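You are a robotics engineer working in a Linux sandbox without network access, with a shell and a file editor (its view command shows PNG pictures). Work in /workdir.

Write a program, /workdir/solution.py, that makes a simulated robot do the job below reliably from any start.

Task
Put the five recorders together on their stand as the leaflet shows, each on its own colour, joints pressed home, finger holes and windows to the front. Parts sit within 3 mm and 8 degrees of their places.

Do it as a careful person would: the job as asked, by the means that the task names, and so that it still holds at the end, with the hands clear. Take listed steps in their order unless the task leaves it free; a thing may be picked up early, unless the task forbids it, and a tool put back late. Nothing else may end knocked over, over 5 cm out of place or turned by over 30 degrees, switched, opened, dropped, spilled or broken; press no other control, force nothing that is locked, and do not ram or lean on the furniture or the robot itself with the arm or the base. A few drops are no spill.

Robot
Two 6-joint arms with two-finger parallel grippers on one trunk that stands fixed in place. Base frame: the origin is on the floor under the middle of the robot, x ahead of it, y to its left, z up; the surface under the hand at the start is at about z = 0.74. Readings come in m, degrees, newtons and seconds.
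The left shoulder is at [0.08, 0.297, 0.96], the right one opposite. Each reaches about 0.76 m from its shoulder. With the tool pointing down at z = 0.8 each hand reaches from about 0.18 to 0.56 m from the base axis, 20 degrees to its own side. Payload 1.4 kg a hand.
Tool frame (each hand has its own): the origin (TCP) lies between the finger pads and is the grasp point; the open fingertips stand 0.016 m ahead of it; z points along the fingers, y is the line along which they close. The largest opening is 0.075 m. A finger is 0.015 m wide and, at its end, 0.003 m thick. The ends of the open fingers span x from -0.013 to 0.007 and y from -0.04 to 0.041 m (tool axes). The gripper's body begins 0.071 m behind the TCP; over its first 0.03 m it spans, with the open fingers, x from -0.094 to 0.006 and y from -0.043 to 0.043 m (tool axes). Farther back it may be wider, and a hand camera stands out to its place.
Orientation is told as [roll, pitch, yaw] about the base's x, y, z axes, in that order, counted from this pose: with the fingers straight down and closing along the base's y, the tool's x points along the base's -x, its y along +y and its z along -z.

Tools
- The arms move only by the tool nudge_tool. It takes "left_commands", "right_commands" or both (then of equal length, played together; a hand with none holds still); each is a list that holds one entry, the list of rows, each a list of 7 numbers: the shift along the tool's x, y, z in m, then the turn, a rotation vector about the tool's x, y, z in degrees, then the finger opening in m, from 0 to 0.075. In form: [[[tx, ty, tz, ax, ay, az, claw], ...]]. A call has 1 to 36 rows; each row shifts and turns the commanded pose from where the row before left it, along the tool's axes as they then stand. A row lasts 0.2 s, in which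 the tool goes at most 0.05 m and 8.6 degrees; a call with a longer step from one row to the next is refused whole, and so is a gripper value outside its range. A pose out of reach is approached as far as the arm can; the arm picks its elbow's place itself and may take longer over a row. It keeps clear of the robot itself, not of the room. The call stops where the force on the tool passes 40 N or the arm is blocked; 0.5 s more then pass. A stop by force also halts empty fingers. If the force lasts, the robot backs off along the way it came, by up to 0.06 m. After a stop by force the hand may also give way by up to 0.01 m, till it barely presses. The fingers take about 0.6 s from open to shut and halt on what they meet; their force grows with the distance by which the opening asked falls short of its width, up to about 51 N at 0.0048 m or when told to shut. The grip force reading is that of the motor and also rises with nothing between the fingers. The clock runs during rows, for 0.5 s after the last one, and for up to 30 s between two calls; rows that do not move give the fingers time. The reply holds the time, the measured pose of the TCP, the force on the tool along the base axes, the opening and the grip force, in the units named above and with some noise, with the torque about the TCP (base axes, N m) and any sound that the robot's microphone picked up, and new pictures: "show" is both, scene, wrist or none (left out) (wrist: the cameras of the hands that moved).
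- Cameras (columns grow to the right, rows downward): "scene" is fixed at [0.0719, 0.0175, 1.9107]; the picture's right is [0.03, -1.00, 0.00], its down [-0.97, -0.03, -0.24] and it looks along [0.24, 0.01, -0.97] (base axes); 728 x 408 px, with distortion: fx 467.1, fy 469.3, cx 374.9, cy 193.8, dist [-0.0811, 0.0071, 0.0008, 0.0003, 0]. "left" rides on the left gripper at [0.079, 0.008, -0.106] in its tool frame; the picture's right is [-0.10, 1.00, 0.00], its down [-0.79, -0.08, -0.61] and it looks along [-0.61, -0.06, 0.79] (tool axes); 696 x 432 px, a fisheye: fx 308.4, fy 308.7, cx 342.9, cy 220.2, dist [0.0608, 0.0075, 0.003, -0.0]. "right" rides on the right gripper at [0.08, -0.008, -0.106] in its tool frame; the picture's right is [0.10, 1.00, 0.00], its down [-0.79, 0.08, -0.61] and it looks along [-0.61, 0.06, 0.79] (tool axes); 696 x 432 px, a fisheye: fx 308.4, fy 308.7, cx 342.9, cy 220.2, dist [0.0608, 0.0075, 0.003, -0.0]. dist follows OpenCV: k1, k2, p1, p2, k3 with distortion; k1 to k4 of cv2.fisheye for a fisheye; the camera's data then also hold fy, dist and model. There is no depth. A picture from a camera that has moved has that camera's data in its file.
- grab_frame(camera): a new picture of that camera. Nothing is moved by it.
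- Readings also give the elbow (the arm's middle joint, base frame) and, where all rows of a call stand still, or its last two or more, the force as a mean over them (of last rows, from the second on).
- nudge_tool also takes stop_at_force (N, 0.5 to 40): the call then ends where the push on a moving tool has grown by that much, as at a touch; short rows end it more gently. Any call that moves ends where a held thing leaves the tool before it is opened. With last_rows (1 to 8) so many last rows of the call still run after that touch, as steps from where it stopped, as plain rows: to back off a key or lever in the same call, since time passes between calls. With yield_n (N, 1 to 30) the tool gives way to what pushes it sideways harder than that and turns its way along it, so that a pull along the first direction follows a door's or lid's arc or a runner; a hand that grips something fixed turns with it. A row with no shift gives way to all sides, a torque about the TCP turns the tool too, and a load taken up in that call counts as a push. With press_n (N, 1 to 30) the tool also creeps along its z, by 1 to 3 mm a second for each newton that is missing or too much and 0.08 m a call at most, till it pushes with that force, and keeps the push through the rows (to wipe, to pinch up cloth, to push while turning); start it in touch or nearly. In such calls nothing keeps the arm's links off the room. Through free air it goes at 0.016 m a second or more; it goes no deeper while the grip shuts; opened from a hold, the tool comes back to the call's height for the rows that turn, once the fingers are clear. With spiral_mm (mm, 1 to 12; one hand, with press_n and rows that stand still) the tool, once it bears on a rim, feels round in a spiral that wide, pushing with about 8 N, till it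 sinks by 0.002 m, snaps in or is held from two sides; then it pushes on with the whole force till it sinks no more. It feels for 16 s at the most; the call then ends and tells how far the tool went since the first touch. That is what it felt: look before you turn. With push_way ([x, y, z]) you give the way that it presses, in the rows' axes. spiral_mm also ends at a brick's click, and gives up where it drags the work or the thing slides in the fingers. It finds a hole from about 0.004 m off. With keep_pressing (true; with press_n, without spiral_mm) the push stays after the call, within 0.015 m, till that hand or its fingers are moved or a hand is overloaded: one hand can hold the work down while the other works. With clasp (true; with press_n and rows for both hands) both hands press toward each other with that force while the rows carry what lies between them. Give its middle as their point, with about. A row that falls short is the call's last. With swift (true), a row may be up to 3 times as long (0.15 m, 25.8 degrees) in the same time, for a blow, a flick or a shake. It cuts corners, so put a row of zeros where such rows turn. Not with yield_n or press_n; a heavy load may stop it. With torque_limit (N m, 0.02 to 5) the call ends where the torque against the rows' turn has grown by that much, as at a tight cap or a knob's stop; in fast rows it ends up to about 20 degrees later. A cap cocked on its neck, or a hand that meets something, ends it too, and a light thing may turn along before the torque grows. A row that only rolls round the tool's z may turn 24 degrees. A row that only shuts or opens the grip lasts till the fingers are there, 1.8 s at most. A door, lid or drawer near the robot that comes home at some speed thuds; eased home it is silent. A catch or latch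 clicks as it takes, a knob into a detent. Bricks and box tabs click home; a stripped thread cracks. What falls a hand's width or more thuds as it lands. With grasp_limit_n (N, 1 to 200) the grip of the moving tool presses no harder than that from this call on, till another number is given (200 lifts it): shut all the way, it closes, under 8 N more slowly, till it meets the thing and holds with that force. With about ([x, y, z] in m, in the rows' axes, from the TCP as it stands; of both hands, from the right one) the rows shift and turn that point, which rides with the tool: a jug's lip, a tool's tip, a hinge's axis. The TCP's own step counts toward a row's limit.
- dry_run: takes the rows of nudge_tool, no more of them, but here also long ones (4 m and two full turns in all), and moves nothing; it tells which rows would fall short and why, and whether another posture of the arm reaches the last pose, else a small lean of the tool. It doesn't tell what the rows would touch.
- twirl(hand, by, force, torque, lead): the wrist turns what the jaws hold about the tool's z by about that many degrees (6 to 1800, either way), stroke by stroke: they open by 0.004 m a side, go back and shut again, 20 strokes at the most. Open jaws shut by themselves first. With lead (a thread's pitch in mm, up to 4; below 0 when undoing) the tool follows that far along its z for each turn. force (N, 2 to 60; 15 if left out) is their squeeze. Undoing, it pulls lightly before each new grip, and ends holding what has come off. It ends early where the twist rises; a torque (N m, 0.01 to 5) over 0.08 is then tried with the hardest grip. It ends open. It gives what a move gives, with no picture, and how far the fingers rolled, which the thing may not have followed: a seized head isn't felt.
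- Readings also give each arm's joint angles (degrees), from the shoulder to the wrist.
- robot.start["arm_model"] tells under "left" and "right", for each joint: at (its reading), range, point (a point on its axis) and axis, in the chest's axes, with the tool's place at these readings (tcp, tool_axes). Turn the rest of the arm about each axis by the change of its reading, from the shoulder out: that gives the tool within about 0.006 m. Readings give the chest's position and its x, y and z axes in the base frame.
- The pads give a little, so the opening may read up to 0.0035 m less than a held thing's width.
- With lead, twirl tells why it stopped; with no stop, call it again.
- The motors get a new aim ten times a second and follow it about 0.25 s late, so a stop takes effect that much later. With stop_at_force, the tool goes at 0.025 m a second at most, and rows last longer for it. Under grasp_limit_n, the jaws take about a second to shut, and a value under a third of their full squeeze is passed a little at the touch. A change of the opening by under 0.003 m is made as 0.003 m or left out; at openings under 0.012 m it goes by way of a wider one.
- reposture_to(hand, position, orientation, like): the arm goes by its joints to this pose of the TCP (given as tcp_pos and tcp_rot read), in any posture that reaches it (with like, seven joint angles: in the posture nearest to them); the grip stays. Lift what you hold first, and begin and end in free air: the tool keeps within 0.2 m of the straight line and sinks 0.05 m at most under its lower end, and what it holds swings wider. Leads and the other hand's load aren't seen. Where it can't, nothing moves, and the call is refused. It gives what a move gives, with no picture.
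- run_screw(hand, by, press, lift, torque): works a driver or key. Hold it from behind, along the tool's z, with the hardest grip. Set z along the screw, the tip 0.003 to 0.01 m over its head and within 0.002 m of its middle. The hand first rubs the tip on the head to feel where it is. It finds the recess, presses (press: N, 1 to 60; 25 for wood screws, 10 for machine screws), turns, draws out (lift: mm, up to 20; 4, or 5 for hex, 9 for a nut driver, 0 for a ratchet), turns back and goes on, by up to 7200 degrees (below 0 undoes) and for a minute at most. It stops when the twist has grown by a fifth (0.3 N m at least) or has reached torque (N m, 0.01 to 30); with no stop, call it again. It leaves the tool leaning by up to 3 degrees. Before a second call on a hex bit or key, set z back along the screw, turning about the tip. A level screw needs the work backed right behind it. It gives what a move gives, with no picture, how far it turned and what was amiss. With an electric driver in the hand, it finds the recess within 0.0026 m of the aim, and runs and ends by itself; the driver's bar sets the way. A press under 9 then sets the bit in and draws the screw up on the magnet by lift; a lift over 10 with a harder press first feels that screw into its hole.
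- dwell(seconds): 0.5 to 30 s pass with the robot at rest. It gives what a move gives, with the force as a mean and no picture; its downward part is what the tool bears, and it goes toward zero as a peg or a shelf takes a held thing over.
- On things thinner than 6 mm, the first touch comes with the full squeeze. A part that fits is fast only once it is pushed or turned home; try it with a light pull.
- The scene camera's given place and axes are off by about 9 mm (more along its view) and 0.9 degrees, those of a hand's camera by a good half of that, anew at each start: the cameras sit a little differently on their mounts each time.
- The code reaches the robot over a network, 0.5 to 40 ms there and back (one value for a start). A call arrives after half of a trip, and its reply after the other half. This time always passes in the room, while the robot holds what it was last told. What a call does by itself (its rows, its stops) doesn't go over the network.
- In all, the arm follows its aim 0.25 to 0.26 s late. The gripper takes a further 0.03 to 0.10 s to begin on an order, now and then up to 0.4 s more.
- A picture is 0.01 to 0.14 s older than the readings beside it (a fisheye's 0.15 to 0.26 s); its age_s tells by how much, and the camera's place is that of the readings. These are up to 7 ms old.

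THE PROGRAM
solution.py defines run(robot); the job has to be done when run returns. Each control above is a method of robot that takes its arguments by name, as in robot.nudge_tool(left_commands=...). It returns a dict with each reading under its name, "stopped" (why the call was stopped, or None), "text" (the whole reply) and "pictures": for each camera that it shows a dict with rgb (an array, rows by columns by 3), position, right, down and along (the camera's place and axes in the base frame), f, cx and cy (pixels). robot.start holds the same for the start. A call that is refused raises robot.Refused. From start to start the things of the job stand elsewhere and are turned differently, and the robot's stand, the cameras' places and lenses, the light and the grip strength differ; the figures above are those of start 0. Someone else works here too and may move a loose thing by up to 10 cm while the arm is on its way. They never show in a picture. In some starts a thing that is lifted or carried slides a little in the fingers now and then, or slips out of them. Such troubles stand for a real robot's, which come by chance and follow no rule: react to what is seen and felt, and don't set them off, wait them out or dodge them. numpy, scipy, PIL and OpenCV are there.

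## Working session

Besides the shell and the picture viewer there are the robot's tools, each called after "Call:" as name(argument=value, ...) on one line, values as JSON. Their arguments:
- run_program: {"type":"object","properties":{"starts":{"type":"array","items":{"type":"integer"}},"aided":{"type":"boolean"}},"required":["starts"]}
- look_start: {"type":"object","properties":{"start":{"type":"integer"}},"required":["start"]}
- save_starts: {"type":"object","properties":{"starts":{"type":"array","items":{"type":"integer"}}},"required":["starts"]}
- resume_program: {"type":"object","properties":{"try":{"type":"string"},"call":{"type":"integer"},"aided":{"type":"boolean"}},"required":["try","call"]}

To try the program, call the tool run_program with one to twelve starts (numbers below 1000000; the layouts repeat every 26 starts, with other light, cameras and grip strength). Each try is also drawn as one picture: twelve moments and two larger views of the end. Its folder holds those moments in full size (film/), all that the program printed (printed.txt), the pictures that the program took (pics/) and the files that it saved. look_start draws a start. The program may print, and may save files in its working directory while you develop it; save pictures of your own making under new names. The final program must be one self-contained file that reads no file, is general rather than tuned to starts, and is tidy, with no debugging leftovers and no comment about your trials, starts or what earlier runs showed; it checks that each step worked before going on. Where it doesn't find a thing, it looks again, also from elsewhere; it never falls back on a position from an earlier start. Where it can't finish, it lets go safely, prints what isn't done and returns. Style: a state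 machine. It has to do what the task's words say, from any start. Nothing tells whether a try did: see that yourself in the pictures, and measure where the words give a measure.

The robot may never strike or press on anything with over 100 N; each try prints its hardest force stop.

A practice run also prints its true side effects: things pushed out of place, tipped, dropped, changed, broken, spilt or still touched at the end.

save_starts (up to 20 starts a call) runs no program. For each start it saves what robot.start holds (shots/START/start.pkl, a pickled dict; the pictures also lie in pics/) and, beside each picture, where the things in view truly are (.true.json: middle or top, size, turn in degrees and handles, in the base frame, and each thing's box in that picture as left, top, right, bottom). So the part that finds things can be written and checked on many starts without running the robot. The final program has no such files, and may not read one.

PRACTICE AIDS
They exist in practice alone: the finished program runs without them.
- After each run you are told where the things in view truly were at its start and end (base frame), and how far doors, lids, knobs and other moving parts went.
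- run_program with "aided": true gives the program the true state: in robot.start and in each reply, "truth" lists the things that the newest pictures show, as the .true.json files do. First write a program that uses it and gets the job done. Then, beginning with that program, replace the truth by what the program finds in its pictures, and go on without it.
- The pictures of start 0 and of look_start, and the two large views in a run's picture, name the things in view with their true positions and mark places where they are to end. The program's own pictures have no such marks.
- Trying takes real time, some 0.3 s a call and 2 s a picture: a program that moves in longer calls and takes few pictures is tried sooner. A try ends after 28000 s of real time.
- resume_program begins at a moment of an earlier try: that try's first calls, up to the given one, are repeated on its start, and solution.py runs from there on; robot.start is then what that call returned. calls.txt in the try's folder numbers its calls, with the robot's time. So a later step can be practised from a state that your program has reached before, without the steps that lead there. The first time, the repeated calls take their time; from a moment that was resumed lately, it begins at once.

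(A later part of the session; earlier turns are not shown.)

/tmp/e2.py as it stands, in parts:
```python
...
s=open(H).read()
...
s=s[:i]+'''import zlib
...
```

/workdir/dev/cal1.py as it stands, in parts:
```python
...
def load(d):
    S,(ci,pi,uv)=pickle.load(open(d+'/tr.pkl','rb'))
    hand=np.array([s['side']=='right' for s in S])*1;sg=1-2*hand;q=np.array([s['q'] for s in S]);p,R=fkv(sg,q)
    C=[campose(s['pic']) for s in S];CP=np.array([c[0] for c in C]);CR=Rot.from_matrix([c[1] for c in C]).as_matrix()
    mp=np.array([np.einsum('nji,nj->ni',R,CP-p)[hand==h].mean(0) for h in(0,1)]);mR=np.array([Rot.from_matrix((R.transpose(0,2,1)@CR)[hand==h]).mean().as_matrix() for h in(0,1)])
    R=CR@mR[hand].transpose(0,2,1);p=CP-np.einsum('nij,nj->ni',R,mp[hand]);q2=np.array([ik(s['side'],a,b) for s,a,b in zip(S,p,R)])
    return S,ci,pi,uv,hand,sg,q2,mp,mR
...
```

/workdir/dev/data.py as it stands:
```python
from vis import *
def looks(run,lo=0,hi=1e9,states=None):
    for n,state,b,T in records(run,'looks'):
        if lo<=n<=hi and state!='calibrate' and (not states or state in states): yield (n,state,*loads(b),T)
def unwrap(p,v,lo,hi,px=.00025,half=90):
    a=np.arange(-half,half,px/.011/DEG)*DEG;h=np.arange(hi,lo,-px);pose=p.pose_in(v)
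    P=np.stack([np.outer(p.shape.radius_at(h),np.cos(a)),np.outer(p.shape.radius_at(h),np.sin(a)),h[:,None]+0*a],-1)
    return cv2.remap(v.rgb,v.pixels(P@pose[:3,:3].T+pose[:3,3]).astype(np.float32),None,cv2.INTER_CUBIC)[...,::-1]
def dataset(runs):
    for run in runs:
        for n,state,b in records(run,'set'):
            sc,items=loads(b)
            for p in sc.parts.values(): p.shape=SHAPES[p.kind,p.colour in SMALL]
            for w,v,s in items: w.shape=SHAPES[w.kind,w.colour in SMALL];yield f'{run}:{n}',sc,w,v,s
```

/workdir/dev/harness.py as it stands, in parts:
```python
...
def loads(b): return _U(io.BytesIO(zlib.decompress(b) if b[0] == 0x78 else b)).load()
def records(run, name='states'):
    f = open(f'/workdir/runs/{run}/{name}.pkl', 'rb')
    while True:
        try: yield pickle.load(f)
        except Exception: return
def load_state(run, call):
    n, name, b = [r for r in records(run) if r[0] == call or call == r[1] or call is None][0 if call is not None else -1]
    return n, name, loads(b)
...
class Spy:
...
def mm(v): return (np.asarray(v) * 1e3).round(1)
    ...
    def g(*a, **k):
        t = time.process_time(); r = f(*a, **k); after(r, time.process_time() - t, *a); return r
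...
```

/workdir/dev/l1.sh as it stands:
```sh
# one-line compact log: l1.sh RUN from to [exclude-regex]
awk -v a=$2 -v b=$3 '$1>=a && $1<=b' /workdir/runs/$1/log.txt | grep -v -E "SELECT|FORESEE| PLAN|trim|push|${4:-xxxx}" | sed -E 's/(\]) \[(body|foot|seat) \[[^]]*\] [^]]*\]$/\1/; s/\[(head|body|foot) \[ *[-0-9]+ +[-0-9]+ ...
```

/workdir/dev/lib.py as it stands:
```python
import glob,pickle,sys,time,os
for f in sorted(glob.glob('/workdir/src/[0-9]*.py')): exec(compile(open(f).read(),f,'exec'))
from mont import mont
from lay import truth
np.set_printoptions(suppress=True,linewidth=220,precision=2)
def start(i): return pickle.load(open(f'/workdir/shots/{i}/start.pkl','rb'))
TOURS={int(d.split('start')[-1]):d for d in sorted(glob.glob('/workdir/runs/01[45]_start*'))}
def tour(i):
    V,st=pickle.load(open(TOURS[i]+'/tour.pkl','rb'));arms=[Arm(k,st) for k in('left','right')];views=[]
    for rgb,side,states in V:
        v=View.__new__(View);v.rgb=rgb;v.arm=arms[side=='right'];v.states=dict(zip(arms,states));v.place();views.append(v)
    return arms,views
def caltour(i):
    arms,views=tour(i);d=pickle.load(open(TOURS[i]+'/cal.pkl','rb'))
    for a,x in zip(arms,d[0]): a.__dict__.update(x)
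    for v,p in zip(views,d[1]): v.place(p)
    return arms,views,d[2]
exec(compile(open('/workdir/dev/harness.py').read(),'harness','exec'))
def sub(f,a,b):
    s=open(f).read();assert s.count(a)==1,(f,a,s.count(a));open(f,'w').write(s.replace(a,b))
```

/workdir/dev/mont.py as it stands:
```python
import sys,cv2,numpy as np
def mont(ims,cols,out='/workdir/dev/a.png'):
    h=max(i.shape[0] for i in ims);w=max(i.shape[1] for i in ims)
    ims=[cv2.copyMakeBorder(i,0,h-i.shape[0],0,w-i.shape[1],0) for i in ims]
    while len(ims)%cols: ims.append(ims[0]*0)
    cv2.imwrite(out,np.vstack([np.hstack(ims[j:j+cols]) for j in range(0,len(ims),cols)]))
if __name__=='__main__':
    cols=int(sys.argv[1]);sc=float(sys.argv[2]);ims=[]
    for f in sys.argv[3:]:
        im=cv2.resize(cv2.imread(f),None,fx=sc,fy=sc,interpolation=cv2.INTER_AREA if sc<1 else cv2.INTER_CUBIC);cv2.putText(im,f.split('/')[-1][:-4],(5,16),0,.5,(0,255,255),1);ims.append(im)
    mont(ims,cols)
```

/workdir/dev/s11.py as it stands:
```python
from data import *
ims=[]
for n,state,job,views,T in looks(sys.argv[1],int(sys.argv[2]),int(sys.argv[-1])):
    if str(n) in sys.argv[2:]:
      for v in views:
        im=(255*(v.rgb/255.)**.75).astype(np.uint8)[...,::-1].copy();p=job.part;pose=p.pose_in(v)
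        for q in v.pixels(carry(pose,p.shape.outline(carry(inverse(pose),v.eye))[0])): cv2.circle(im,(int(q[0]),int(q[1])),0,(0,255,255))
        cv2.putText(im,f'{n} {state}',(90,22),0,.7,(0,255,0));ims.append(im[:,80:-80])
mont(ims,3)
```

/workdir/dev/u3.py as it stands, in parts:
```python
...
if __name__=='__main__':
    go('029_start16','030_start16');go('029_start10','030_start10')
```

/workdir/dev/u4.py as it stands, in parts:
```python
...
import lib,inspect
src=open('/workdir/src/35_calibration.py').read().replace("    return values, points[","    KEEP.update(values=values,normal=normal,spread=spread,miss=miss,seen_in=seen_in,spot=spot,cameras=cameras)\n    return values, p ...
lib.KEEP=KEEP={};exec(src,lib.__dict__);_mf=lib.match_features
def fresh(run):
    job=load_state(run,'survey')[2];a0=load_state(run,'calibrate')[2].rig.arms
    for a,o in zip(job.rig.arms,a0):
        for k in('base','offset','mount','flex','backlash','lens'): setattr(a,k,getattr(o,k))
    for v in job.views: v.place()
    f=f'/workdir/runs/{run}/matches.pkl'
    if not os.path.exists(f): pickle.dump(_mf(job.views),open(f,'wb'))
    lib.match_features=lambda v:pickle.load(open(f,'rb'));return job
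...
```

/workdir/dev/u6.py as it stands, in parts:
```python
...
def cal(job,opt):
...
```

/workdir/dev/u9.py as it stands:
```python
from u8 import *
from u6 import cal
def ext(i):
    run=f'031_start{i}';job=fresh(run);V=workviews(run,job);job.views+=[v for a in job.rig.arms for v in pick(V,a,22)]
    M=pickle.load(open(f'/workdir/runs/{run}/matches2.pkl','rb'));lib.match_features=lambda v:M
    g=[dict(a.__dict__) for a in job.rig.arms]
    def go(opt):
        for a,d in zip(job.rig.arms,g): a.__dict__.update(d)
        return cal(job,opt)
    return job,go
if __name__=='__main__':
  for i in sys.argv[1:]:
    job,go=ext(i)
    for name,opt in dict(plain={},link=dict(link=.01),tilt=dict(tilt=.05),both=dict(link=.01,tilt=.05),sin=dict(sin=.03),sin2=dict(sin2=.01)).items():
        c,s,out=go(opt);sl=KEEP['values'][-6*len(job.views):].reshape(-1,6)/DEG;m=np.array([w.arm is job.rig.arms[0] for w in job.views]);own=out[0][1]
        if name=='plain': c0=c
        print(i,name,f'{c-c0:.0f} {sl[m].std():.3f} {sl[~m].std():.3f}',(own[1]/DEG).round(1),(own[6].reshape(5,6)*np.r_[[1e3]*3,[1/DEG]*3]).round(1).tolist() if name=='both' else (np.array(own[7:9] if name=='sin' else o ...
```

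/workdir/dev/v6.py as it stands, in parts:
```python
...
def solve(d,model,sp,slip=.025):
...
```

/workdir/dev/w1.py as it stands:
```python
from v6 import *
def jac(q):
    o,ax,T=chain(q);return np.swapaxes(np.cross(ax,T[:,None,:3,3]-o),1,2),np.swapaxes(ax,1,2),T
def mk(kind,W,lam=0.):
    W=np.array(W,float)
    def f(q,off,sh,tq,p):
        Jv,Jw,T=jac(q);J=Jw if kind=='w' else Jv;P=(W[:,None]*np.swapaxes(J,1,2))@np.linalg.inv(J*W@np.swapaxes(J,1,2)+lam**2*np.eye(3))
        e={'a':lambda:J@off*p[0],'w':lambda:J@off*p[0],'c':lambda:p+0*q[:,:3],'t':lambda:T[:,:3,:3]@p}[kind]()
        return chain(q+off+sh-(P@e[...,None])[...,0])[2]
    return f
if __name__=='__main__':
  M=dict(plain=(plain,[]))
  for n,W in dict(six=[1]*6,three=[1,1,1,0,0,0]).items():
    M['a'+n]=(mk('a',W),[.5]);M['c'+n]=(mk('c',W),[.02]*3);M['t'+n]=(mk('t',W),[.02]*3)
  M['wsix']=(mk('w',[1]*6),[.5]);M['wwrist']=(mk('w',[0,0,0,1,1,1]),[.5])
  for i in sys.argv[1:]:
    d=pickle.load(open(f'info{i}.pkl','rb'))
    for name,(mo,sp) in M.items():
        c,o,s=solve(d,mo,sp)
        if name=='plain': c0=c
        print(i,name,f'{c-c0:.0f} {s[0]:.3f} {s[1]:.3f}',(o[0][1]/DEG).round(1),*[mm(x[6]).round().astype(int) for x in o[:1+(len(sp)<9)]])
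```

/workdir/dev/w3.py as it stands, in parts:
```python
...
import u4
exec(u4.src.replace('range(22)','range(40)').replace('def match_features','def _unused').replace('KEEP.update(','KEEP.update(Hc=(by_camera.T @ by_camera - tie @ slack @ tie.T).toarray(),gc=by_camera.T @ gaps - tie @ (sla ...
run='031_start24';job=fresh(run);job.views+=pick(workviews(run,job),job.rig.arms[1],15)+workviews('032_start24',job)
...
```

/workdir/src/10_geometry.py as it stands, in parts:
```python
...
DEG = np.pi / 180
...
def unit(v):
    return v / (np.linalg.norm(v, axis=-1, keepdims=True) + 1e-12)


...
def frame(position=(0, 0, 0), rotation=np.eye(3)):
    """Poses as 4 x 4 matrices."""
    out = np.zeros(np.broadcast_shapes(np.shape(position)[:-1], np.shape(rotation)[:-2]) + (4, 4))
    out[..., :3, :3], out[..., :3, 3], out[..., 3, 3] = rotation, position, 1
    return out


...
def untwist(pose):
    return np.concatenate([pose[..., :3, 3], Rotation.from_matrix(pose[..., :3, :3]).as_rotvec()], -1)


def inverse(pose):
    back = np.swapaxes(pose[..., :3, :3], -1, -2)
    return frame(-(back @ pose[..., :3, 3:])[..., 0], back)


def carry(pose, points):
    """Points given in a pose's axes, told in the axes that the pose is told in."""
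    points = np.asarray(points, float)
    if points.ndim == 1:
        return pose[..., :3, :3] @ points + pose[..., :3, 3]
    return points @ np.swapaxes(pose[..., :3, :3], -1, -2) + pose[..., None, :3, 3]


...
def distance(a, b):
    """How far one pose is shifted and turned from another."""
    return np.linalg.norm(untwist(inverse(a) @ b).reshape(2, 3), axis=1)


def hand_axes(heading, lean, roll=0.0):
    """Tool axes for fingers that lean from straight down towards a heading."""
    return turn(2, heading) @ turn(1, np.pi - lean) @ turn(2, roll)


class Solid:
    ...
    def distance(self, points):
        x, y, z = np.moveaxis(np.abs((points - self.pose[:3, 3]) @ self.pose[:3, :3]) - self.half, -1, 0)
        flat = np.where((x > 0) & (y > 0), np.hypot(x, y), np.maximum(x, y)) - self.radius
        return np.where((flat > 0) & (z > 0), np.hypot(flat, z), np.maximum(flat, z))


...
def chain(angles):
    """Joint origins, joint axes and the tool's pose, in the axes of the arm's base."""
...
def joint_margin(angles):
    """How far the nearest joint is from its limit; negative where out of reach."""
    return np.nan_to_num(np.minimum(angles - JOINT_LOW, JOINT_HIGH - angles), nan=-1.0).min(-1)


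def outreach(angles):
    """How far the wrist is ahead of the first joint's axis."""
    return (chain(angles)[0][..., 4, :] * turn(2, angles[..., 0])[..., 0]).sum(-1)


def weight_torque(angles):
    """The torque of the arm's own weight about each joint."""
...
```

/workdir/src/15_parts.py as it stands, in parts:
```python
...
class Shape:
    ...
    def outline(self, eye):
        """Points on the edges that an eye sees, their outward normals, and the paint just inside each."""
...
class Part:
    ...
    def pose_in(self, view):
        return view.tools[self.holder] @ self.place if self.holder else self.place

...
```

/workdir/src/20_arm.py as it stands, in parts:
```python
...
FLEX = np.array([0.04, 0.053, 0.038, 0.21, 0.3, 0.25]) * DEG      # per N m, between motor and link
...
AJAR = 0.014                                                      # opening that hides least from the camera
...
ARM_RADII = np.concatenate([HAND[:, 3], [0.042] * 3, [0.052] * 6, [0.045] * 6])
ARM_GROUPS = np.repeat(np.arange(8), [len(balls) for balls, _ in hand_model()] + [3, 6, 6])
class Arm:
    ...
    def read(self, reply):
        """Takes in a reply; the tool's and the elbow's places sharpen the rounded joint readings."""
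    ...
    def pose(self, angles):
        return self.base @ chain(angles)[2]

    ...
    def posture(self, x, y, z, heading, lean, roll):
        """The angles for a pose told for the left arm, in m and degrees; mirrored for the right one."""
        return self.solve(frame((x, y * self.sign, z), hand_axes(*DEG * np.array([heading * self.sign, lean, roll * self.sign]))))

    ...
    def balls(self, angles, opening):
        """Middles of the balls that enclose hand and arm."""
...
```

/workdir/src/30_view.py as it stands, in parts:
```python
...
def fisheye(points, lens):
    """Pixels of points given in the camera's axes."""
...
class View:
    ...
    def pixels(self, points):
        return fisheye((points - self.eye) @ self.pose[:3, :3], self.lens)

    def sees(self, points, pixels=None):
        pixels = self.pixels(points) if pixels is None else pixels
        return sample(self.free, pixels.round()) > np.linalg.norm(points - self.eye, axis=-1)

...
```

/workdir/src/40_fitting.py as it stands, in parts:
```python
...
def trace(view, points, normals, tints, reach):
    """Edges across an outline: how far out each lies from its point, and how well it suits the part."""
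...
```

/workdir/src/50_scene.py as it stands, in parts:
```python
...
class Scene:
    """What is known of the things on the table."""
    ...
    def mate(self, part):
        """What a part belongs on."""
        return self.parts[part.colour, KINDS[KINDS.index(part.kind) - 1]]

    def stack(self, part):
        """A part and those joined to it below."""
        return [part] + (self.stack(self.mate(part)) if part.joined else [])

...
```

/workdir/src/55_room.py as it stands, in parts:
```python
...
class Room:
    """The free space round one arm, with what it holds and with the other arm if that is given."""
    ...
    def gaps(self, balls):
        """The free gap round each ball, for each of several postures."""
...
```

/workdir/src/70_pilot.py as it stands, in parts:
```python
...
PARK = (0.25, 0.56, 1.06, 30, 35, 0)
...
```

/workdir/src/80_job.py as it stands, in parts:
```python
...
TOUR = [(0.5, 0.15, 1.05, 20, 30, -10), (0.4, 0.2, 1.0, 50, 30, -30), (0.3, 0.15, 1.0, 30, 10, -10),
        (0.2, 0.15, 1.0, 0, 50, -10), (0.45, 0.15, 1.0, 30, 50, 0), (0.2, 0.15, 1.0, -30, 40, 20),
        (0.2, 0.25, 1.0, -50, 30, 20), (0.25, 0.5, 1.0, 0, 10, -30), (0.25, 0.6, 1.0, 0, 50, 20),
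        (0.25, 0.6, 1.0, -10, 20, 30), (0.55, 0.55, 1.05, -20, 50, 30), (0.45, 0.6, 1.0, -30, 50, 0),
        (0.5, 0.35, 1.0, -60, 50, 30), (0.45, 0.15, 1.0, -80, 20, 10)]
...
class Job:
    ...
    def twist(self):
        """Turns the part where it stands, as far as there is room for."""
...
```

```bash
cd /workdir/dev && cat > w6.py <<'E'
from u9 import *
import u4
exec(u4.src.replace('range(22)','range(34)').replace('def match_features','def _unused').replace('KEEP.update(','KEEP.update(Hc=(by_camera.T @ by_camera - tie @ slack @ tie.T).toarray(),gc=by_camera.T @ gaps - tie @ (slack @ pull),P=poses,L=lenses,'),lib.__dict__)
for dd in sorted(glob.glob('/workdir/runs/03[01]_start*')):
    run=os.path.basename(dd)
    if run=='030_start16': continue
    job=fresh(run);cal(job,dict(slip=.15));K=KEEP;a0=load_state(run,'calibrate')[2].rig.arms
    side=np.array([job.rig.arms.index(v.arm) for v in job.views]);R,TQ=(np.array([v.states[v.arm][k] for v in job.views]) for k in(0,1))
    pickle.dump(dict(H=K['Hc'],g=K['gc'],P=K['P'],L=K['L'],side=side,R=R,TQ=TQ,mount=[a.mount for a in a0],lens=[a.lens for a in a0],cnt=np.bincount(K['seen_in'][K['miss']<1],minlength=len(R))),open(f'infoT{run[9:]}.pkl','wb'))
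E
python w6.py; cat > w7.py <<'E'
from v6 import *
rows=[]
for f in sorted(glob.glob('infoT*.pkl')):
    d=pickle.load(open(f,'rb'));c,o,s=solve(d,plain,[],.06)
    for k in(0,1): rows.append((s[k],f[5:-4]+'LR'[k],(o[k][1]/DEG).round(1)))
for a in zip(*[iter(sorted(rows,key=lambda r:r[0]))]*3): print(*[f"{r[0]:.3f} {r[1]:3} {' '.join(f'{x:4.1f}' for x in r[2])}" for r in a],sep=' | ')
E
python w7.py
```

```text
0.020 31L  0.5  0.2  0.1  0.6  1.1  2.5 | 0.021 21L  0.0 -0.2  0.1 -0.6  2.1  3.0 | 0.021 18R  0.3  0.2  0.4  0.9 -0.6 -0.8
0.022 22L  0.3  0.1  0.5  0.7  0.1  0.9 | 0.022 27R -1.0  0.2  0.2  0.0 -0.7  0.6 | 0.023 29R  0.2  0.7  0.3 -0.2 -0.3  2.3
0.023 29L  0.3  0.4 -0.2  1.3  1.2  0.5 | 0.023 21R -0.8  0.2 -0.2  1.2 -0.1 -1.7 | 0.024 8L   1.0 -0.3  0.7 -1.1  1.4  0.3
0.024 10L  1.5 -0.0 -0.1  0.3  2.0  0.9 | 0.024 12R  0.0  0.5 -0.1  0.1  0.8 -1.8 | 0.025 22R  0.5  0.1 -0.1  0.3  0.8 -4.5
0.025 13L  1.1 -0.2 -0.0  3.6 -1.4  1.9 | 0.026 12L  0.3  0.1  0.4 -1.2  2.1 -1.5 | 0.027 31R  0.2  0.4  0.3 -0.4  0.7  3.1
0.027 30L -1.1 -0.1 -0.6 -1.0  1.1  2.4 | 0.027 18L  0.8  0.4  0.2  2.5  2.4  4.3 | 0.027 13R  1.5  0.5 -0.0 -1.0  0.0  1.0
0.028 24R  1.2  0.3 -0.3  1.6 -0.3  3.7 | 0.031 28R -0.4  0.7 -0.2  3.0  3.5  0.2 | 0.032 30R -1.5  1.0  0.1  1.9 -0.4 -0.2
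0.032 28L -1.0  0.1  0.4 -0.6  0.3  3.7 | 0.032 27L -0.2  0.1 -0.1 -1.7  1.4 -5.4 | 0.038 10R  0.8  0.1 -0.4 -2.5 -1.0  2.0
0.039 8R   0.9  0.5  0.0 -2.2  0.6  1.5 | 0.040 7R   0.1  0.3  0.2  1.3 -4.6  2.0 | 0.043 16R  0.2  0.4 -0.2  4.0 -1.3 -2.1
0.055 7L   1.2  0.3 -0.6  5.4  0.3  2.8 | 0.068 16L  0.6  0.0 -1.8  7.5 -0.1 -1.4 | 0.069 24L  0.8 -0.1 -1.4  6.5 -1.8 -0.8
```

```bash
cd /workdir/dev && cat > w8.py <<'E'
from w1 import *
def cap(kind,c,W=None,lam=0.):
    def f(q,off,sh,tq,p):
        Jv,Jw,T=jac(q);dl=off+sh;J=Jw if kind=='rot' else Jv;e=(J@dl[...,None])[...,0];x=np.maximum(1-c/np.maximum(np.linalg.norm(e,axis=1,keepdims=True),1e-9),0)*p[0]
        if kind in('all','rot'): return chain(q+dl*(1-x))[2]
        if kind=='cart': return frame(-e*x)@chain(q+dl)[2]
        w=np.array(W,float);P=(w[:,None]*np.swapaxes(J,1,2))@np.linalg.inv(J*w@np.swapaxes(J,1,2)+lam**2*np.eye(3));return chain(q+dl-(P@(e*x)[...,None])[...,0])[2]
    return f
def lin(q,off,sh,tq,p):
    Jv,Jw,T=jac(q);dl=(off+sh)[...,None];return frame(T[:,:3,3]+(Jv@dl)[...,0],Rotation.from_rotvec((Jw@dl)[...,0]).as_matrix()@T[:,:3,:3])
for i in sys.argv[1:]:
    d=pickle.load(open(f'info{i}.pkl','rb'));c0=solve(d,plain,[])[0];print(i,'lin %.0f'%(solve(d,lin,[])[0]-c0),'sat %.0f'%(solve(d,plain,[],.1)[0]-c0))
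    for n,a in dict(all=('all',),cart=('cart',),three=('j',[1,1,1,0,0,0]),six=('j',[1]*6),rot=('rot',)).items():
        o=[]
        for c in (.012,.018,.024):
            r=solve(d,cap(a[0],c*(4.5 if n=='rot' else 1),*a[1:]),[.7]);o.append(f'{r[0]-c0:.0f}/{r[1][0][6][0]:.2f}')
        print('  ',n,*o)
E
python w8.py 24 16
```

```text
24 lin 5 sat -1542
   all 10/-0.03 6/-0.04 32/0.01
   cart 12/0.01 9/-0.03 -14/-0.12
   three -63/0.11 123/0.11 10/0.04
   six 14/-0.04 32/-0.02 204/0.11
   rot 396/-0.18 44/-0.13 43/-0.11
16 lin -20 sat -2010
   all 17/-0.08 -3/-0.05 21/-0.09
   cart 108/0.02 960/-0.03 1269/-0.17
   three 53/-0.01 -2/-0.03 256/-0.15
   six -6/-0.08 -11/-0.08 728/-0.04
   rot 29/-0.00 41/-0.00 95/0.02
```

```bash
cd /workdir/dev && cat > w9.py <<'E'
from v6 import *
def linsys(d):
    s=open('v6.py').read().split("    r=f(v);c=")[0]+"    return f,v,J,S,m\n";g={};exec(s,g);f,v,J,S,m=g['solve'](d,plain,[],.1)
    r0=f(v)-J@v;return J,J.T@d['H']@J,J.T@(d['H']@r0+d['g']),S,m
def ml(sysm,d,Kfun):
    J,N,b,S,m=sysm;C=np.diag(S**2);n=len(d['R']);C[2*m:,2*m:]=np.eye(6*n)*(.025*DEG)**2;L=d['side']==0
    for j in range(6): C[2*m+j::6,2*m+j::6]+=Kfun(j)*np.outer(L,L)
    A=np.linalg.cholesky(C);B=A.T@N@A+np.eye(len(C));y=A.T@b;return -y@np.linalg.solve(B,y)+np.linalg.slogdet(B)[1]
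if __name__=='__main__':
  for i in sys.argv[1:]:
    d=pickle.load(open(f'info{i}.pkl','rb'));s=linsys(d);c0=ml(s,d,lambda j:0);R=d['R'];P=d['P'][:,:3,3]
    se=lambda X,l:np.exp(-.5*cdist(X,X)**2/l**2);best=lambda K,js=range(6):min((round(ml(s,d,lambda j:K*(a*DEG)**2*(j in js))-c0),a) for a in(.07,.15,.4,1.2))
    print(i,'q',*[f'{l}:{best(se(R,l))}' for l in(.01,.3,.6,1.2,2.4)]);print('  xyz',*[f'{l}:{best(se(P,l))}' for l in(.05,.15,.4)])
    print('  without',*[f'{j}:{best(se(np.delete(R,j,1),1.))[0]}' for j in range(6)],'no slip in',*[f'{j}:{best(se(R,1.),set(range(6))-{j})[0]}' for j in range(6)])
E
python w9.py S 24
```

```text
S q 0.01:(-1136, 0.07) 0.3:(-1278, 0.15) 0.6:(-1320, 0.15) 1.2:(-1292, 0.4) 2.4:(-1194, 1.2)
  xyz 0.05:(-1136, 0.15) 0.15:(-903, 1.2) 0.4:(-592, 1.2)
  without 0:-1241 1:-1248 2:-1208 3:-1243 4:-1287 5:-1338 no slip in 0:-1197 1:-1222 2:-1208 3:-1211 4:-1238 5:-1130
24 q 0.01:(-1632, 0.15) 0.3:(-1633, 0.15) 0.6:(-1640, 0.15) 1.2:(-1635, 0.4) 2.4:(-1580, 1.2)
  xyz 0.05:(-1628, 0.15) 0.15:(-1575, 0.4) 0.4:(-1363, 1.2)
  without 0:-1627 1:-1623 2:-1608 3:-1636 4:-1633 5:-1635 no slip in 0:-1543 1:-1600 2:-1621 3:-1590 4:-1618 5:-1580
```

```bash
cd /workdir/dev && cat > x1.py <<'E'
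from lib import *
rng=np.random.default_rng(1);job=load_state('031_start12','calibrate')[2];arm,right=job.rig.arms
LF=[load_state(os.path.basename(d),'select')[2].scene.fixtures['leaflet'] for d in sorted(glob.glob('/workdir/runs/03[01]_start*'))]
PTS=[carry(s.pose,np.c_[-np.ones(60),rng.uniform(-.9,.9,60),rng.uniform(-.6,.9,60)]*s.half)*[1,sg,1] for s,sg in zip(LF[:8],[1,-1]*4)]
W=[]
for r in('031_start12','031_start13','031_start22'):
    for n,st,b in records(r):
        if st in('lift','insert'): a=loads(b).move.arm;W.append(a.reading*([1]*6 if a.sign>0 else [-1,1,1,1,-1,-1]))
W=np.array(W);SP=np.r_[[.02]*3,[.03]*3,np.array([1,.4,.4,3,3,3])*DEG,[.006]*3,[.01]*3,.3*FLEX]
def model(q,p,cam): return frame(arm.shoulder)@twist(p[:6])@chain(q+p[6:12]+p[18:24]*weight_torque(q))[2]@(arm.mount@twist(p[12:18]) if cam else np.eye(4))
def jac(q,cam=1):
    T=model(q,np.zeros(24),cam);return np.stack([untwist(inverse(T)@model(q,e,cam))/1e-6 for e in 1e-6*np.eye(24)],-1),T
def info(q):
    J,T=jac(q);out=[]
    for pts in PTS:
        loc=carry(inverse(T),pts);c,r=np.moveaxis(fisheye(loc,arm.lens)-arm.lens[2:4],-1,0);d=np.linalg.norm(loc,axis=-1);ray=unit(pts-T[:,None,:3,3])
        w=(abs(r)<205)&(np.hypot(r,c)<330)&(r<1.1*abs(c)-40)&(ray[...,0]>.5);w=w*np.clip(.4/d,0,1)**3
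        u=unit(loc);A=(np.eye(3)-u[...,None]*u[...,None,:])/d[...,None,None]*308/.4;A=np.concatenate([-A,np.cross(A,loc[...,None,:])],-1)
        H=np.einsum('np,npij,npik->njk',w*(w.sum(1,keepdims=True)>8),A,A)+1e-3*np.eye(6);C=np.linalg.inv(H)+J[...,6:12]@np.swapaxes(J[...,6:12],1,2)*(.1*DEG)**2
        out.append(np.swapaxes(J,1,2)@np.linalg.inv(C)@J)
    return np.stack(out,1)
JW=jac(W,0)[0][:,:3];Q=np.einsum('nij,nik->jk',JW,JW)/len(W)
score=lambda N:np.sqrt(np.trace(np.linalg.inv(N)@Q,axis1=-1,axis2=-2).mean(-1))*1e3
def safe(q,m=0):
    b=arm.balls(q,AJAR);x,y,z=np.moveaxis(b,-1,0);r=ARM_RADII+m;hand=ARM_GROUPS<6
    return (((z-r>.96)|(ARM_GROUPS==7))&((x+r<.6)|(z-r>1.08))&(y-r>.04)&(x-r>-.2)&(x+r<.7)&(y+r<.72)&((x-r>.1)|~hand)).all(-1)
if __name__=='__main__':
    T=np.array([arm.posture(*t) for t in TOUR]);N=info(T).sum(0)+np.diag(SP**-2.);print('tour',score(N))
    C=np.c_[rng.integers(4,13,60000)*.05,rng.integers(2,14,60000)*.05,rng.integers(20,28,60000)*.05,rng.integers(-9,8,60000)*10,rng.integers(1,10,60000)*10,rng.integers(-11,12,60000)*10]
    q=arm.solve(frame(C[:,:3],hand_axes(*C[:,3:].T*DEG)));ok=(joint_margin(q)>12*DEG)&(q[:,2]>35*DEG)&(outreach(q)>.1);C,q=C[ok],q[ok];ok=safe(q,.01);C,q=C[ok][:5000],q[ok][:5000];I=info(q);ch=[]
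    for k in range(6): b=score(N+I[ch].sum(0)+I).argmin();ch.append(b);print(k,score(N+I[ch].sum(0)).round(2),end=' ')
    for k in list(range(6))*2: rest=ch[:k]+ch[k+1:];ch[k]=score(N+I[rest].sum(0)+I).argmin()
    print(score(N+I[ch].sum(0)));best=None
    for p in itertools.permutations(ch):
        w=[T[7],*q[list(p)],arm.posture(*PARK)];L=np.abs(np.diff(w,axis=0)).max(1).sum()
        if (not best or L<best[0]) and all(safe(np.linspace(a,b,12),-.01).all() for a,b in zip(w,w[1:-1])): best=(L,p)
    for c in best[1]: print(C[c],(q[c]/DEG).round())
E
time python x1.py
```

```text
tour 3.02964743069063
0 1.94 1 1.68 2 1.56 3 1.46 4 1.39 5 1.33 1.3225178184157815Traceback (most recent call last):
  File "/workdir/dev/x1.py", line 37, in <module>
    for c in best[1]: print(C[c],(q[c]/DEG).round())
             ~~~~^^^
TypeError: 'NoneType' object is not subscriptable

real	0m9.748s
user	0m8.702s
sys	0m1.232s
```

```bash
cd /workdir/dev && sed -i 's/for a,b in zip(w,w\[1:-1\])/for a,b in zip(w[1:],w[2:-1])/' x1.py && cat >> x1.py <<'E'
    w=np.linspace(T[7],q[best[1][0]],12);b=arm.balls(w,AJAR)[:,ARM_GROUPS<7];r=ARM_RADII[ARM_GROUPS<7,None];print((b-r).min((0,1)),(b+r).max((0,1)))
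    b=arm.balls(T,AJAR)[:,ARM_GROUPS<7];print((b-r).min((0,1)),(b+r).max((0,1)));print(np.array([[s.pose[0,3]-s.extent[0],s.pose[2,3]+s.extent[2]] for s in LF]).T)
E
python x1.py
```

```text
tour 3.02964743069063
0 1.94 1 1.68 2 1.56 3 1.46 4 1.39 5 1.33 1.3225178184157815Traceback (most recent call last):
  File "/workdir/dev/x1.py", line 37, in <module>
    for c in best[1]: print(C[c],(q[c]/DEG).round())
             ~~~~^^^
TypeError: 'NoneType' object is not subscriptable
```

```bash
cd /workdir/dev && python - <<'E'
s=open('x1.py').read().split("    for k in range(6): b=")[0]+'''    link=lambda a,b:safe(np.linspace(a,b,12),-.005).all() and np.abs(a-b).max()<130*DEG
    def choose(rest,nb):
        for b in np.argsort(score(N+I[rest].sum(0)+I)):
            if all(link(q[b],n) for n in nb): return b
    for k in range(6): ch.append(choose(ch,[q[ch[-1]] if ch else T[7]]))
    for k in list(range(6))*3: ch[k]=choose(ch[:k]+ch[k+1:],[q[ch[k-1]] if k else T[7]]+[q[c] for c in ch[k+1:k+2]])
    print(score(N+I[ch].sum(0)))
    for c in ch: print(C[c],(q[c]/DEG).round())
    r=ARM_RADII[ARM_GROUPS<7,None];w=[T[7],*q[ch]]
    for ww in (T,np.vstack([np.linspace(a,b,12) for a,b in zip(w,w[1:])])): b=arm.balls(ww,AJAR)[:,ARM_GROUPS<7];print((b-r).min((0,1)),(b+r).max((0,1)))
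    room=Room(Scene(),arm);print(room.gaps(room.balls(ww,AJAR)).min(),outreach(ww).min())
    print(np.array([[s.pose[0,3]-s.extent[0],s.pose[2,3]+s.extent[2]] for s in LF]).T)
'''
open('x1.py','w').write(s)
E
python x1.py
```

```text
tour 3.02964743069063
1.357527541264439
[  0.6   0.2   1.1 -50.   90.  -80. ] [  1.  25. 112. -48.  51. -80.]
[ 0.5  0.2  1.1  0.  80.  30. ] [-17. -20. 142. -22. -17.  27.]
[ 0.6  0.2  1.1 20.  90.  60. ] [-22.  11. 116. -37. -42.  60.]
[  0.5   0.1   1.2 -70.   70.  -60. ] [ -6.  32.  37.  60.  57. -25.]
[   0.5    0.3    1.   -60.    50.  -100. ] [ 18.  33.  73.  61.  49. -28.]
[  0.5   0.1   1.1 -70.   80.  -30. ] [ -6.  17. 102.  -8.  62. -11.]
[-0.2  0.   1. ] [0.6 0.7 1.3]
[-0.1  0.1  1. ] [0.6 0.6 1.4]
0.035 0.24350390106491066
[[0.7 0.6 0.6 0.6 0.6 0.6 0.6 0.7 0.6 0.5 0.6 0.5 0.6 0.6 0.6 0.7]
 [1.  1.  1.  1.  1.  1.  1.  1.  1.  1.  1.  1.  1.  1.  1.  1. ]]
```

```bash
cd /workdir/dev && sed -i "s/^if __name__=='__main__':/np.set_printoptions(precision=2)\n&/; s/    print(np.array(\[\[s.pose.*/    for name,w in(('new',ww),('old',T)): print(name,min((s.distance(arm.balls(w,AJAR)*[1,sg,1])-ARM_RADII).min() for s in LF for sg in(1,-1)))/" x1.py && python x1.py
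```

```text
tour 3.02964743069063
1.357527541264439
[  0.55   0.15   1.05 -50.    90.   -80.  ] [  1.  25. 112. -48.  51. -80.]
[ 0.45  0.25  1.05  0.   80.   30.  ] [-17. -20. 142. -22. -17.  27.]
[ 0.55  0.25  1.1  20.   90.   60.  ] [-22.  11. 116. -37. -42.  60.]
[  0.5   0.1   1.2 -70.   70.  -60. ] [ -6.  32.  37.  60.  57. -25.]
[   0.5    0.3    1.   -60.    50.  -100. ] [ 18.  33.  73.  61.  49. -28.]
[  0.5    0.1    1.05 -70.    80.   -30.  ] [ -6.  17. 102.  -8.  62. -11.]
[-0.15  0.03  0.98] [0.57 0.74 1.33]
[-0.06  0.08  0.96] [0.64 0.61 1.37]
0.035 0.24350390106491066
new 0.09615963886935552
old 0.15507569646533978
```

```bash
cd /workdir/dev && python - <<'E'
from lib import *
np.set_printoptions(precision=2)
C=[r[2] for r in records('032_start24','calls')][5:]
for k in('right_tcp_pos','right_elbow','right_joint angles','right_tcp_rot'): print(k,np.std([c[k] for c in C],0)*(1e3 if 'pos' in k or 'elb' in k else 1))
E
cat s11.py; python s11.py 031_start21 174 93
```

```text
right_tcp_pos [0.05 0.02 0.05]
right_elbow [0. 0. 0.]
right_joint angles [0.   0.02 0.   0.04 0.   0.   0.  ]
right_tcp_rot [0.   0.   0.05]cat: s11.py: No such file or directory
python3.13: can't open file '/workdir/dev/s11.py': [Errno 2] No such file or directory
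```

View /workdir/dev/a.png

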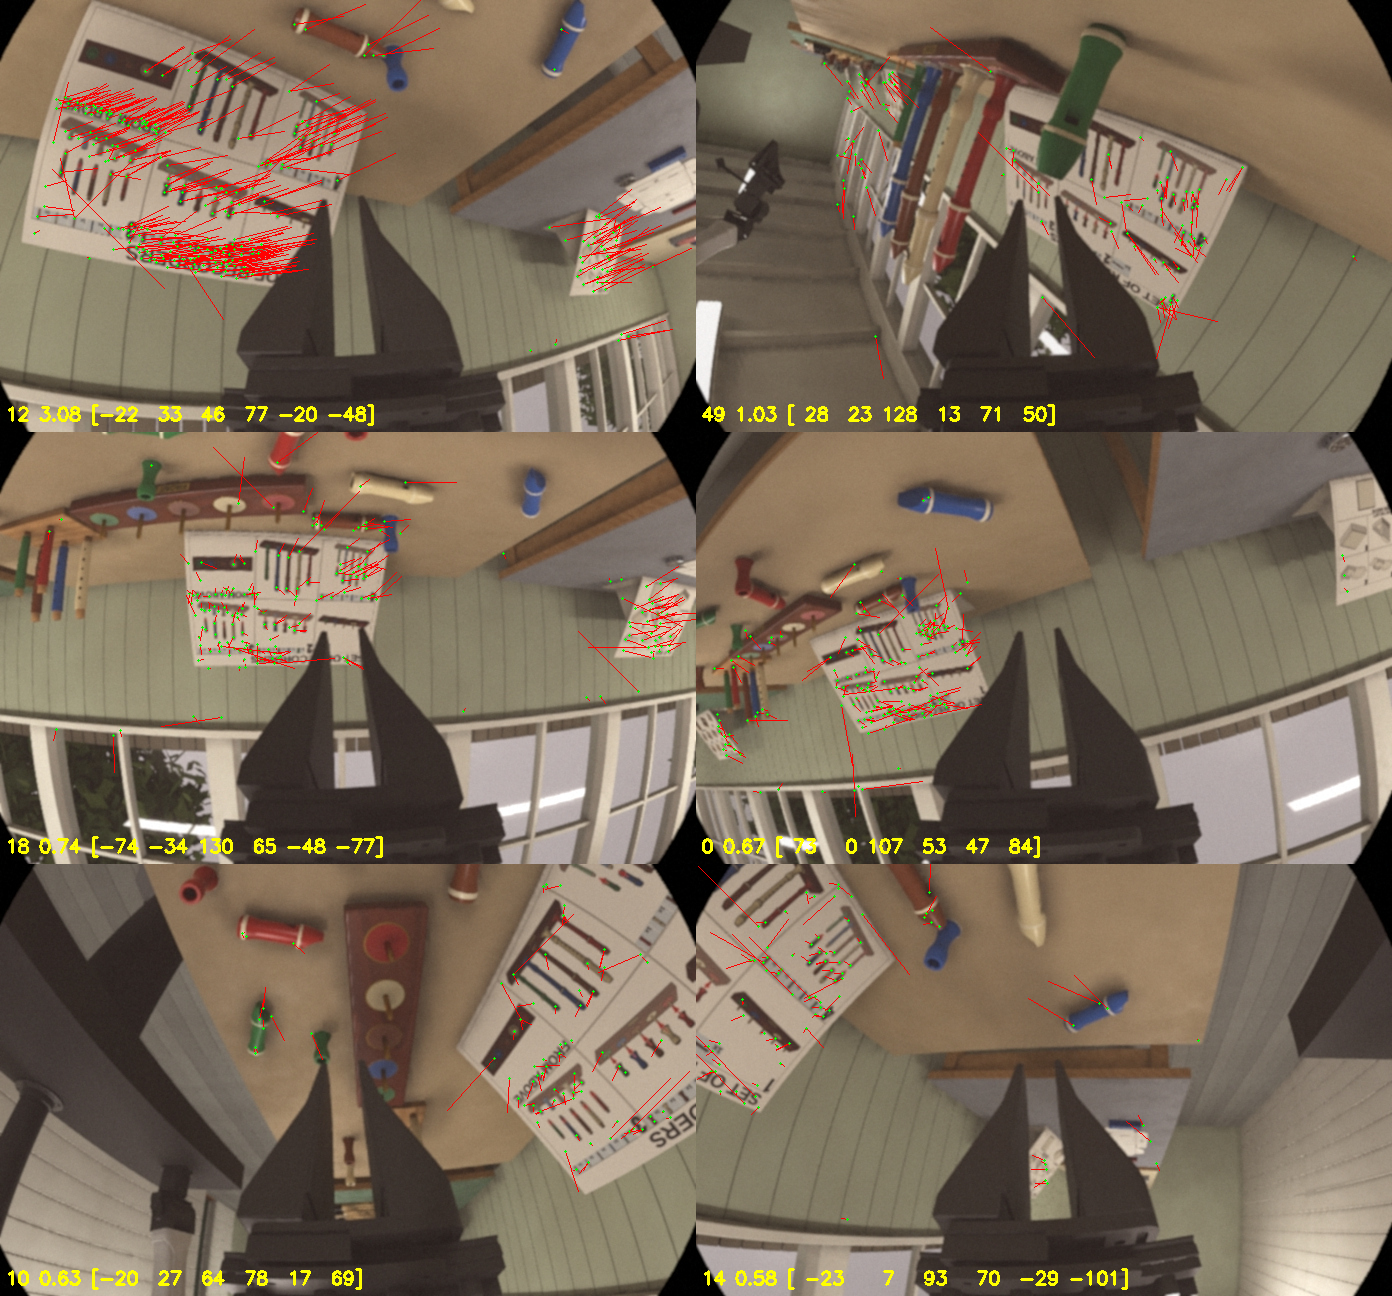

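```bash
cd /workdir/dev && ls *.py | tr '\n' ' '; cat > pic.py <<'E'
# pic.py RUN call call ... -> a.png (views with model outlines of the part at hand)
from lib import *
ims=[];want=list(map(int,sys.argv[2:]))
for n,st,b,T in records(sys.argv[1],'looks'):
    if n in want:
        job,vs=loads(b)
        for v in vs:
            im=np.clip(v.rgb*1.25,0,255).astype(np.uint8)
            for p in [job.part,job.scene.mate(job.part)] if job.part and job.part.place is not None else []:
                P=p.pose_in(v);pts=carry(P,p.shape.outline(carry(inverse(P),v.eye))[0])
                for x,s in zip(v.pixels(pts),v.sees(pts)): cv2.circle(im,x.round().astype(int).tolist(),0,(0,255,0) if s else (255,0,255),-1)
            cv2.putText(im,f'{n} {st} {v.arm.side}',(5,420),0,.6,(255,255,0),2);ims.append(im)
ims+=[ims[0]*0]*(len(ims)%2*(len(ims)>1));cv2.imwrite('a.png',np.vstack([np.hstack(ims[i:i+2]) for i in range(0,len(ims),2)])[...,::-1])
E
python pic.py 031_start21 174 93
```

```text
arm_exp.py base0.py base1.py base2.py cal0.py cal1.py cal2.py cal3.py cal4.py cal_exp.py data.py ed.py exp10.py exp11.py exp12.py exp3.py exp4.py exp5.py exp6.py exp7.py exp8.py exp9.py harness.py id1.py id2.py id3.py kin0.py kin1.py lay.py lib.py mkcal0.py mkcal1.py mkjobs.py mkset.py mock.py mont.py names.py old.py p1.py p10.py p11.py p12.py p2.py p3.py p4.py p5.py p6.py p7.py p8.py p9.py plot.py poses.py q1.py q10.py q11.py q12.py q13.py q2.py q3.py q4.py q5.py q6.py q7.py q8.py q9.py r1.py r2.py r3.py r4.py r5.py r6.py r7.py sfm.py sheet.py simscene.py sm.py smoke.py smoke0.py sweep.py t5.py t6.py t_cal.py t_cal2.py t_cal3.py t_cal4.py t_face.py t_face2.py t_find.py t_find2.py t_plan.py t_prof.py tri.py tri2.py u1.py u2.py u3.py u4.py u5.py u6.py u7.py u8.py u9.py v1.py v2.py v3.py v4.py v5.py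 v6.py v7.py v8.py v9.py view1.py view2.py view3.py view4.py view5.py vis.py w1.py w2.py w3.py w4.py w5.py w6.py w7.py w8.py w9.py x1.py 
```

View /workdir/dev/a.png

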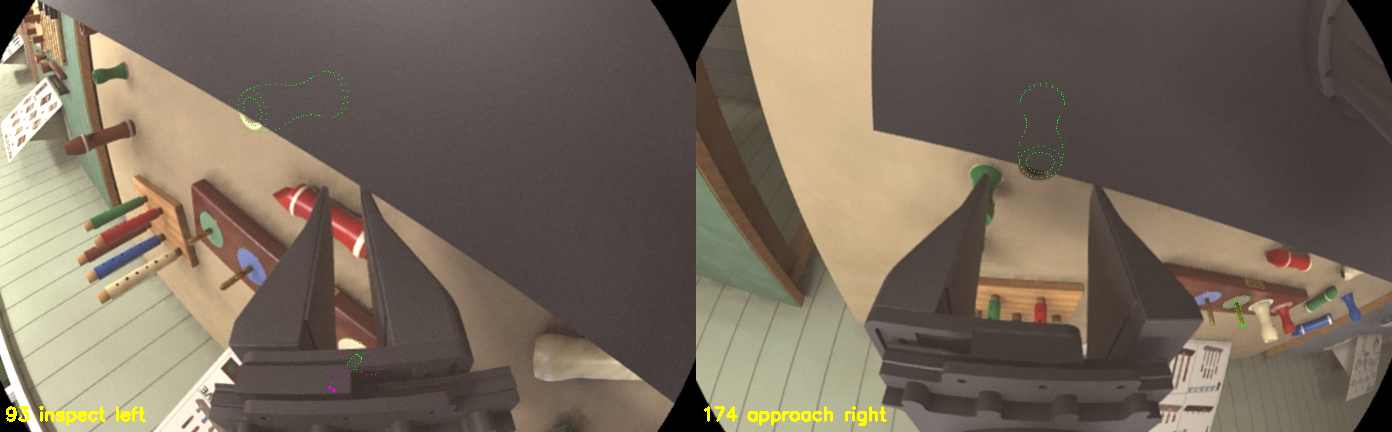

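```bash
cd /workdir/dev && cat > x2.py <<'E'
# nominal gap to the plate at body baulks, and the smallest gaps reached without one
from lib import *
import re
plate=Scene().fixtures['plate'];low=[]
for d in sorted(glob.glob('/workdir/runs/0[23][179]_start*')):
    run=os.path.basename(d)
    if not os.path.exists(d+'/calls.pkl'): continue
    arms=load_state('031_start12','calibrate')[2].rig.arms
    for n,_,rep,*_ in records(run,'calls'):
        for a in arms:
            a.read(rep);g=plate.distance(a.balls(a.reading,a.width))-ARM_RADII;g=np.array([g[ARM_GROUPS==k].min() for k in range(7)])
            b=[str(v) for k,v in rep.items() if k.startswith(a.side+' hand') and "robot's body" in str(v)]
            if b: print(run,n,a.side,mm(g).round(),re.findall('short by ([.0-9]+)',b[0]))
            elif g.min()<.012: low.append((round(g.min()*1e3),int(g.argmin()),run[9:]))
print(sorted(set(low))[:30])
E
python x2.py | tail -32
```

```text
031_start13 663 left [495. 528. 480. 507. 448. 493. 317.] ['0.041']
031_start21 85 left [ 65.  23.  55.  88. 110. 141. 163.] ['0.005']
031_start21 144 left [77. 20. 26. 65. 69. 95. 96.] ['0.006']
031_start21 153 left [78. 18. 23. 63. 62. 94. 97.] ['0.007']
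031_start21 163 right [ 19.  64.  42.  85.  52. 148. 182.] ['0.004']
031_start21 702 left [116. 140.  99. 112.  23. 124. 145.] ['0.005']
031_start7 624 left [524. 590. 521. 540. 503. 528. 314.] ['0.028']
[(2, 4, '18'), (3, 4, '18'), (5, 4, '21'), (6, 4, '21'), (12, 4, '16')]
```

```bash
cd /workdir/dev && cat > x3.py <<'E'
from lib import *
import re
plate=Scene().fixtures['plate'];OK=[];BAD=[]
for d in sorted(glob.glob('/workdir/runs/0[23][1679]_start*')):
    run=os.path.basename(d)
    if not os.path.exists(d+'/calls.pkl'): continue
    arms=load_state('031_start12','calibrate')[2].rig.arms
    for n,_,rep,*_ in records(run,'calls'):
        for a in arms:
            before=chain(a.reading)[2];a.read(rep);T=frame(a.shoulder)@chain(a.reading)[2]
            b=[str(v) for k,v in rep.items() if k.startswith(a.side+' hand') and "robot's body" in str(v)]
            if b: print(run[:3],run[9:],n,a.side[0],mm(T[:3,3]).round(),'moved %.0f'%(distance(before,chain(a.reading)[2])[0]*1e3),(a.reading/DEG).round(),'y',T[:3,1],b[0][:22],re.findall('short by (.{14})',b[0])[:1])
            elif plate.distance(T[:3,3])<.085: OK.append((round(plate.distance(T[:3,3])*1e3),round((plate.distance(a.balls(a.reading,.075))-ARM_RADII)[ARM_GROUPS<2].min()*1e3),run[9:]))
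print(sorted(set(OK))[:12],sorted(set(OK),key=lambda o:o[1])[:12])
E
python x3.py | tail -22; sh l1.sh 031_start13 660 668 | cut -c1-600
```

```text
031 13 663 l [ 195.  -68. 1381.] moved 415 [-91.  -3.  66.  20. -68. -48.] y [ 0.3  0.5 -0.8] row 12 (row 12: the ar ['0.041 m and 6.']
031 21 85 l [204.  32. 806.] moved 0 [-39.  25. 129.  29.  58.  90.] y [ 0.8 -0.6 -0.1] row 1 (row 1: the arm  ['0.005 m and 0.']
031 21 144 l [ 207. -348.  812.] moved 1 [-71.  68.  56.   2.  30.  18.] y [ 1.  -0.3 -0. ] row 1 (row 1: the arm  ['0.006 m and 0.']
031 21 153 l [ 207. -341.  814.] moved 0 [-71.  64.  61.  -1.  27.  16.] y [ 1.  -0.2 -0. ] row 1 (row 1: the arm  ['0.007 m and 1.']
031 21 163 r [ 202. -363.  817.] moved 4 [-11.  -7. 152.  35.   0. -53.] y [-0.7  0.7 -0. ] row 1 (row 1: the arm  ['0.004 m and 1.']
031 21 702 l [327. 311. 802.] moved 378 [ -4.  -2. 161. -17. -15. -19.] y [-0.3  0.9 -0. ] row 32 (row 32: the ar ['0.005 m and 1.']
031 7 624 l [ 154. -137. 1431.] moved 480 [-86.   9.  41.  34. -35. -60.] y [ 0.4  0.2 -0.9] row 13 (row 13: the ar ['0.028 m and 4.']
[(40, 19, '21'), (40, 20, '21'), (41, 20, '21'), (41, 21, '21'), (42, 21, '21'), (42, 22, '21'), (43, 22, '21'), (43, 23, '21'), (45, 24, '21'), (46, 15, '21'), (46, 16, '21'), (46, 19, '21')] [(57, 7, '21'), (58, 8, '21'), (57, 9, '21'), (58, 10, '21'), (53, 11, '21'), (53, 12, '21'), (63, 13, '21'), (62, 13, '21'), (54, 14, '21'), (55, 14, '21'), (46, 15, '21'), (46, 16, '21')]
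661 CHECK [y1 t0];662 sight head 0.66 d[-0.6 -0.9 0.9] r0.1; face head seen -0 ->2.2 [y1 t0]; face body seen +1 ->0.6 [y-1 t0]; face foot kept -0 ->0.4 [y0 t0]; FINISH [y1 t1];663 reply [('left hand out of reach, approached as far as the arm can', "row 12 (row 12: the arm would meet the robot's body; short by 0.041 m and 6.0 degrees)")];666 REPORT [y1 t1];
```

```bash
cd /workdir && grep -E "PRINT|LOCATE" runs/031_start24/log.txt | awk '$1>430' | cut -c1-90 | sed 's/\[.*//' | tr '\n' ';'; echo; echo; grep -E "PRINT" runs/031_start16/log.txt | cut -c1-70 | sed 's/PRINT //' | tr '\n' ';'
```

```text
719 PRINT align (green body): it isn't seen in the fingers as it should be;763 LOCATE brown head ;845 PRINT insert (cream head): it has missed the tenon;

111 insert (cream foot): it doesn't slide on;308 grasp (cream foot): the hand doesn't get there;480 insert (red body): it doesn't slide on;518 insert (red body): it doesn't slide on;564 align (red body): it doesn't come into line;601 insert (red body): it doesn't slide on;618 insert (red body): it doesn't slide on;628 insert (red body): it doesn't slide on;652 align (red body): it isn't seen in the fingers as it should ;671 align (red body): it isn't seen in the fingers as it should ;676 align (red body): it isn't seen in the fingers as it should ;767 align (cream body): it doesn't come into line;792 insert (cream body): it doesn't slide on;804 insert (cream body): it doesn't slide on;1017 align (brown body): it isn't seen in the fingers as it shou;
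```

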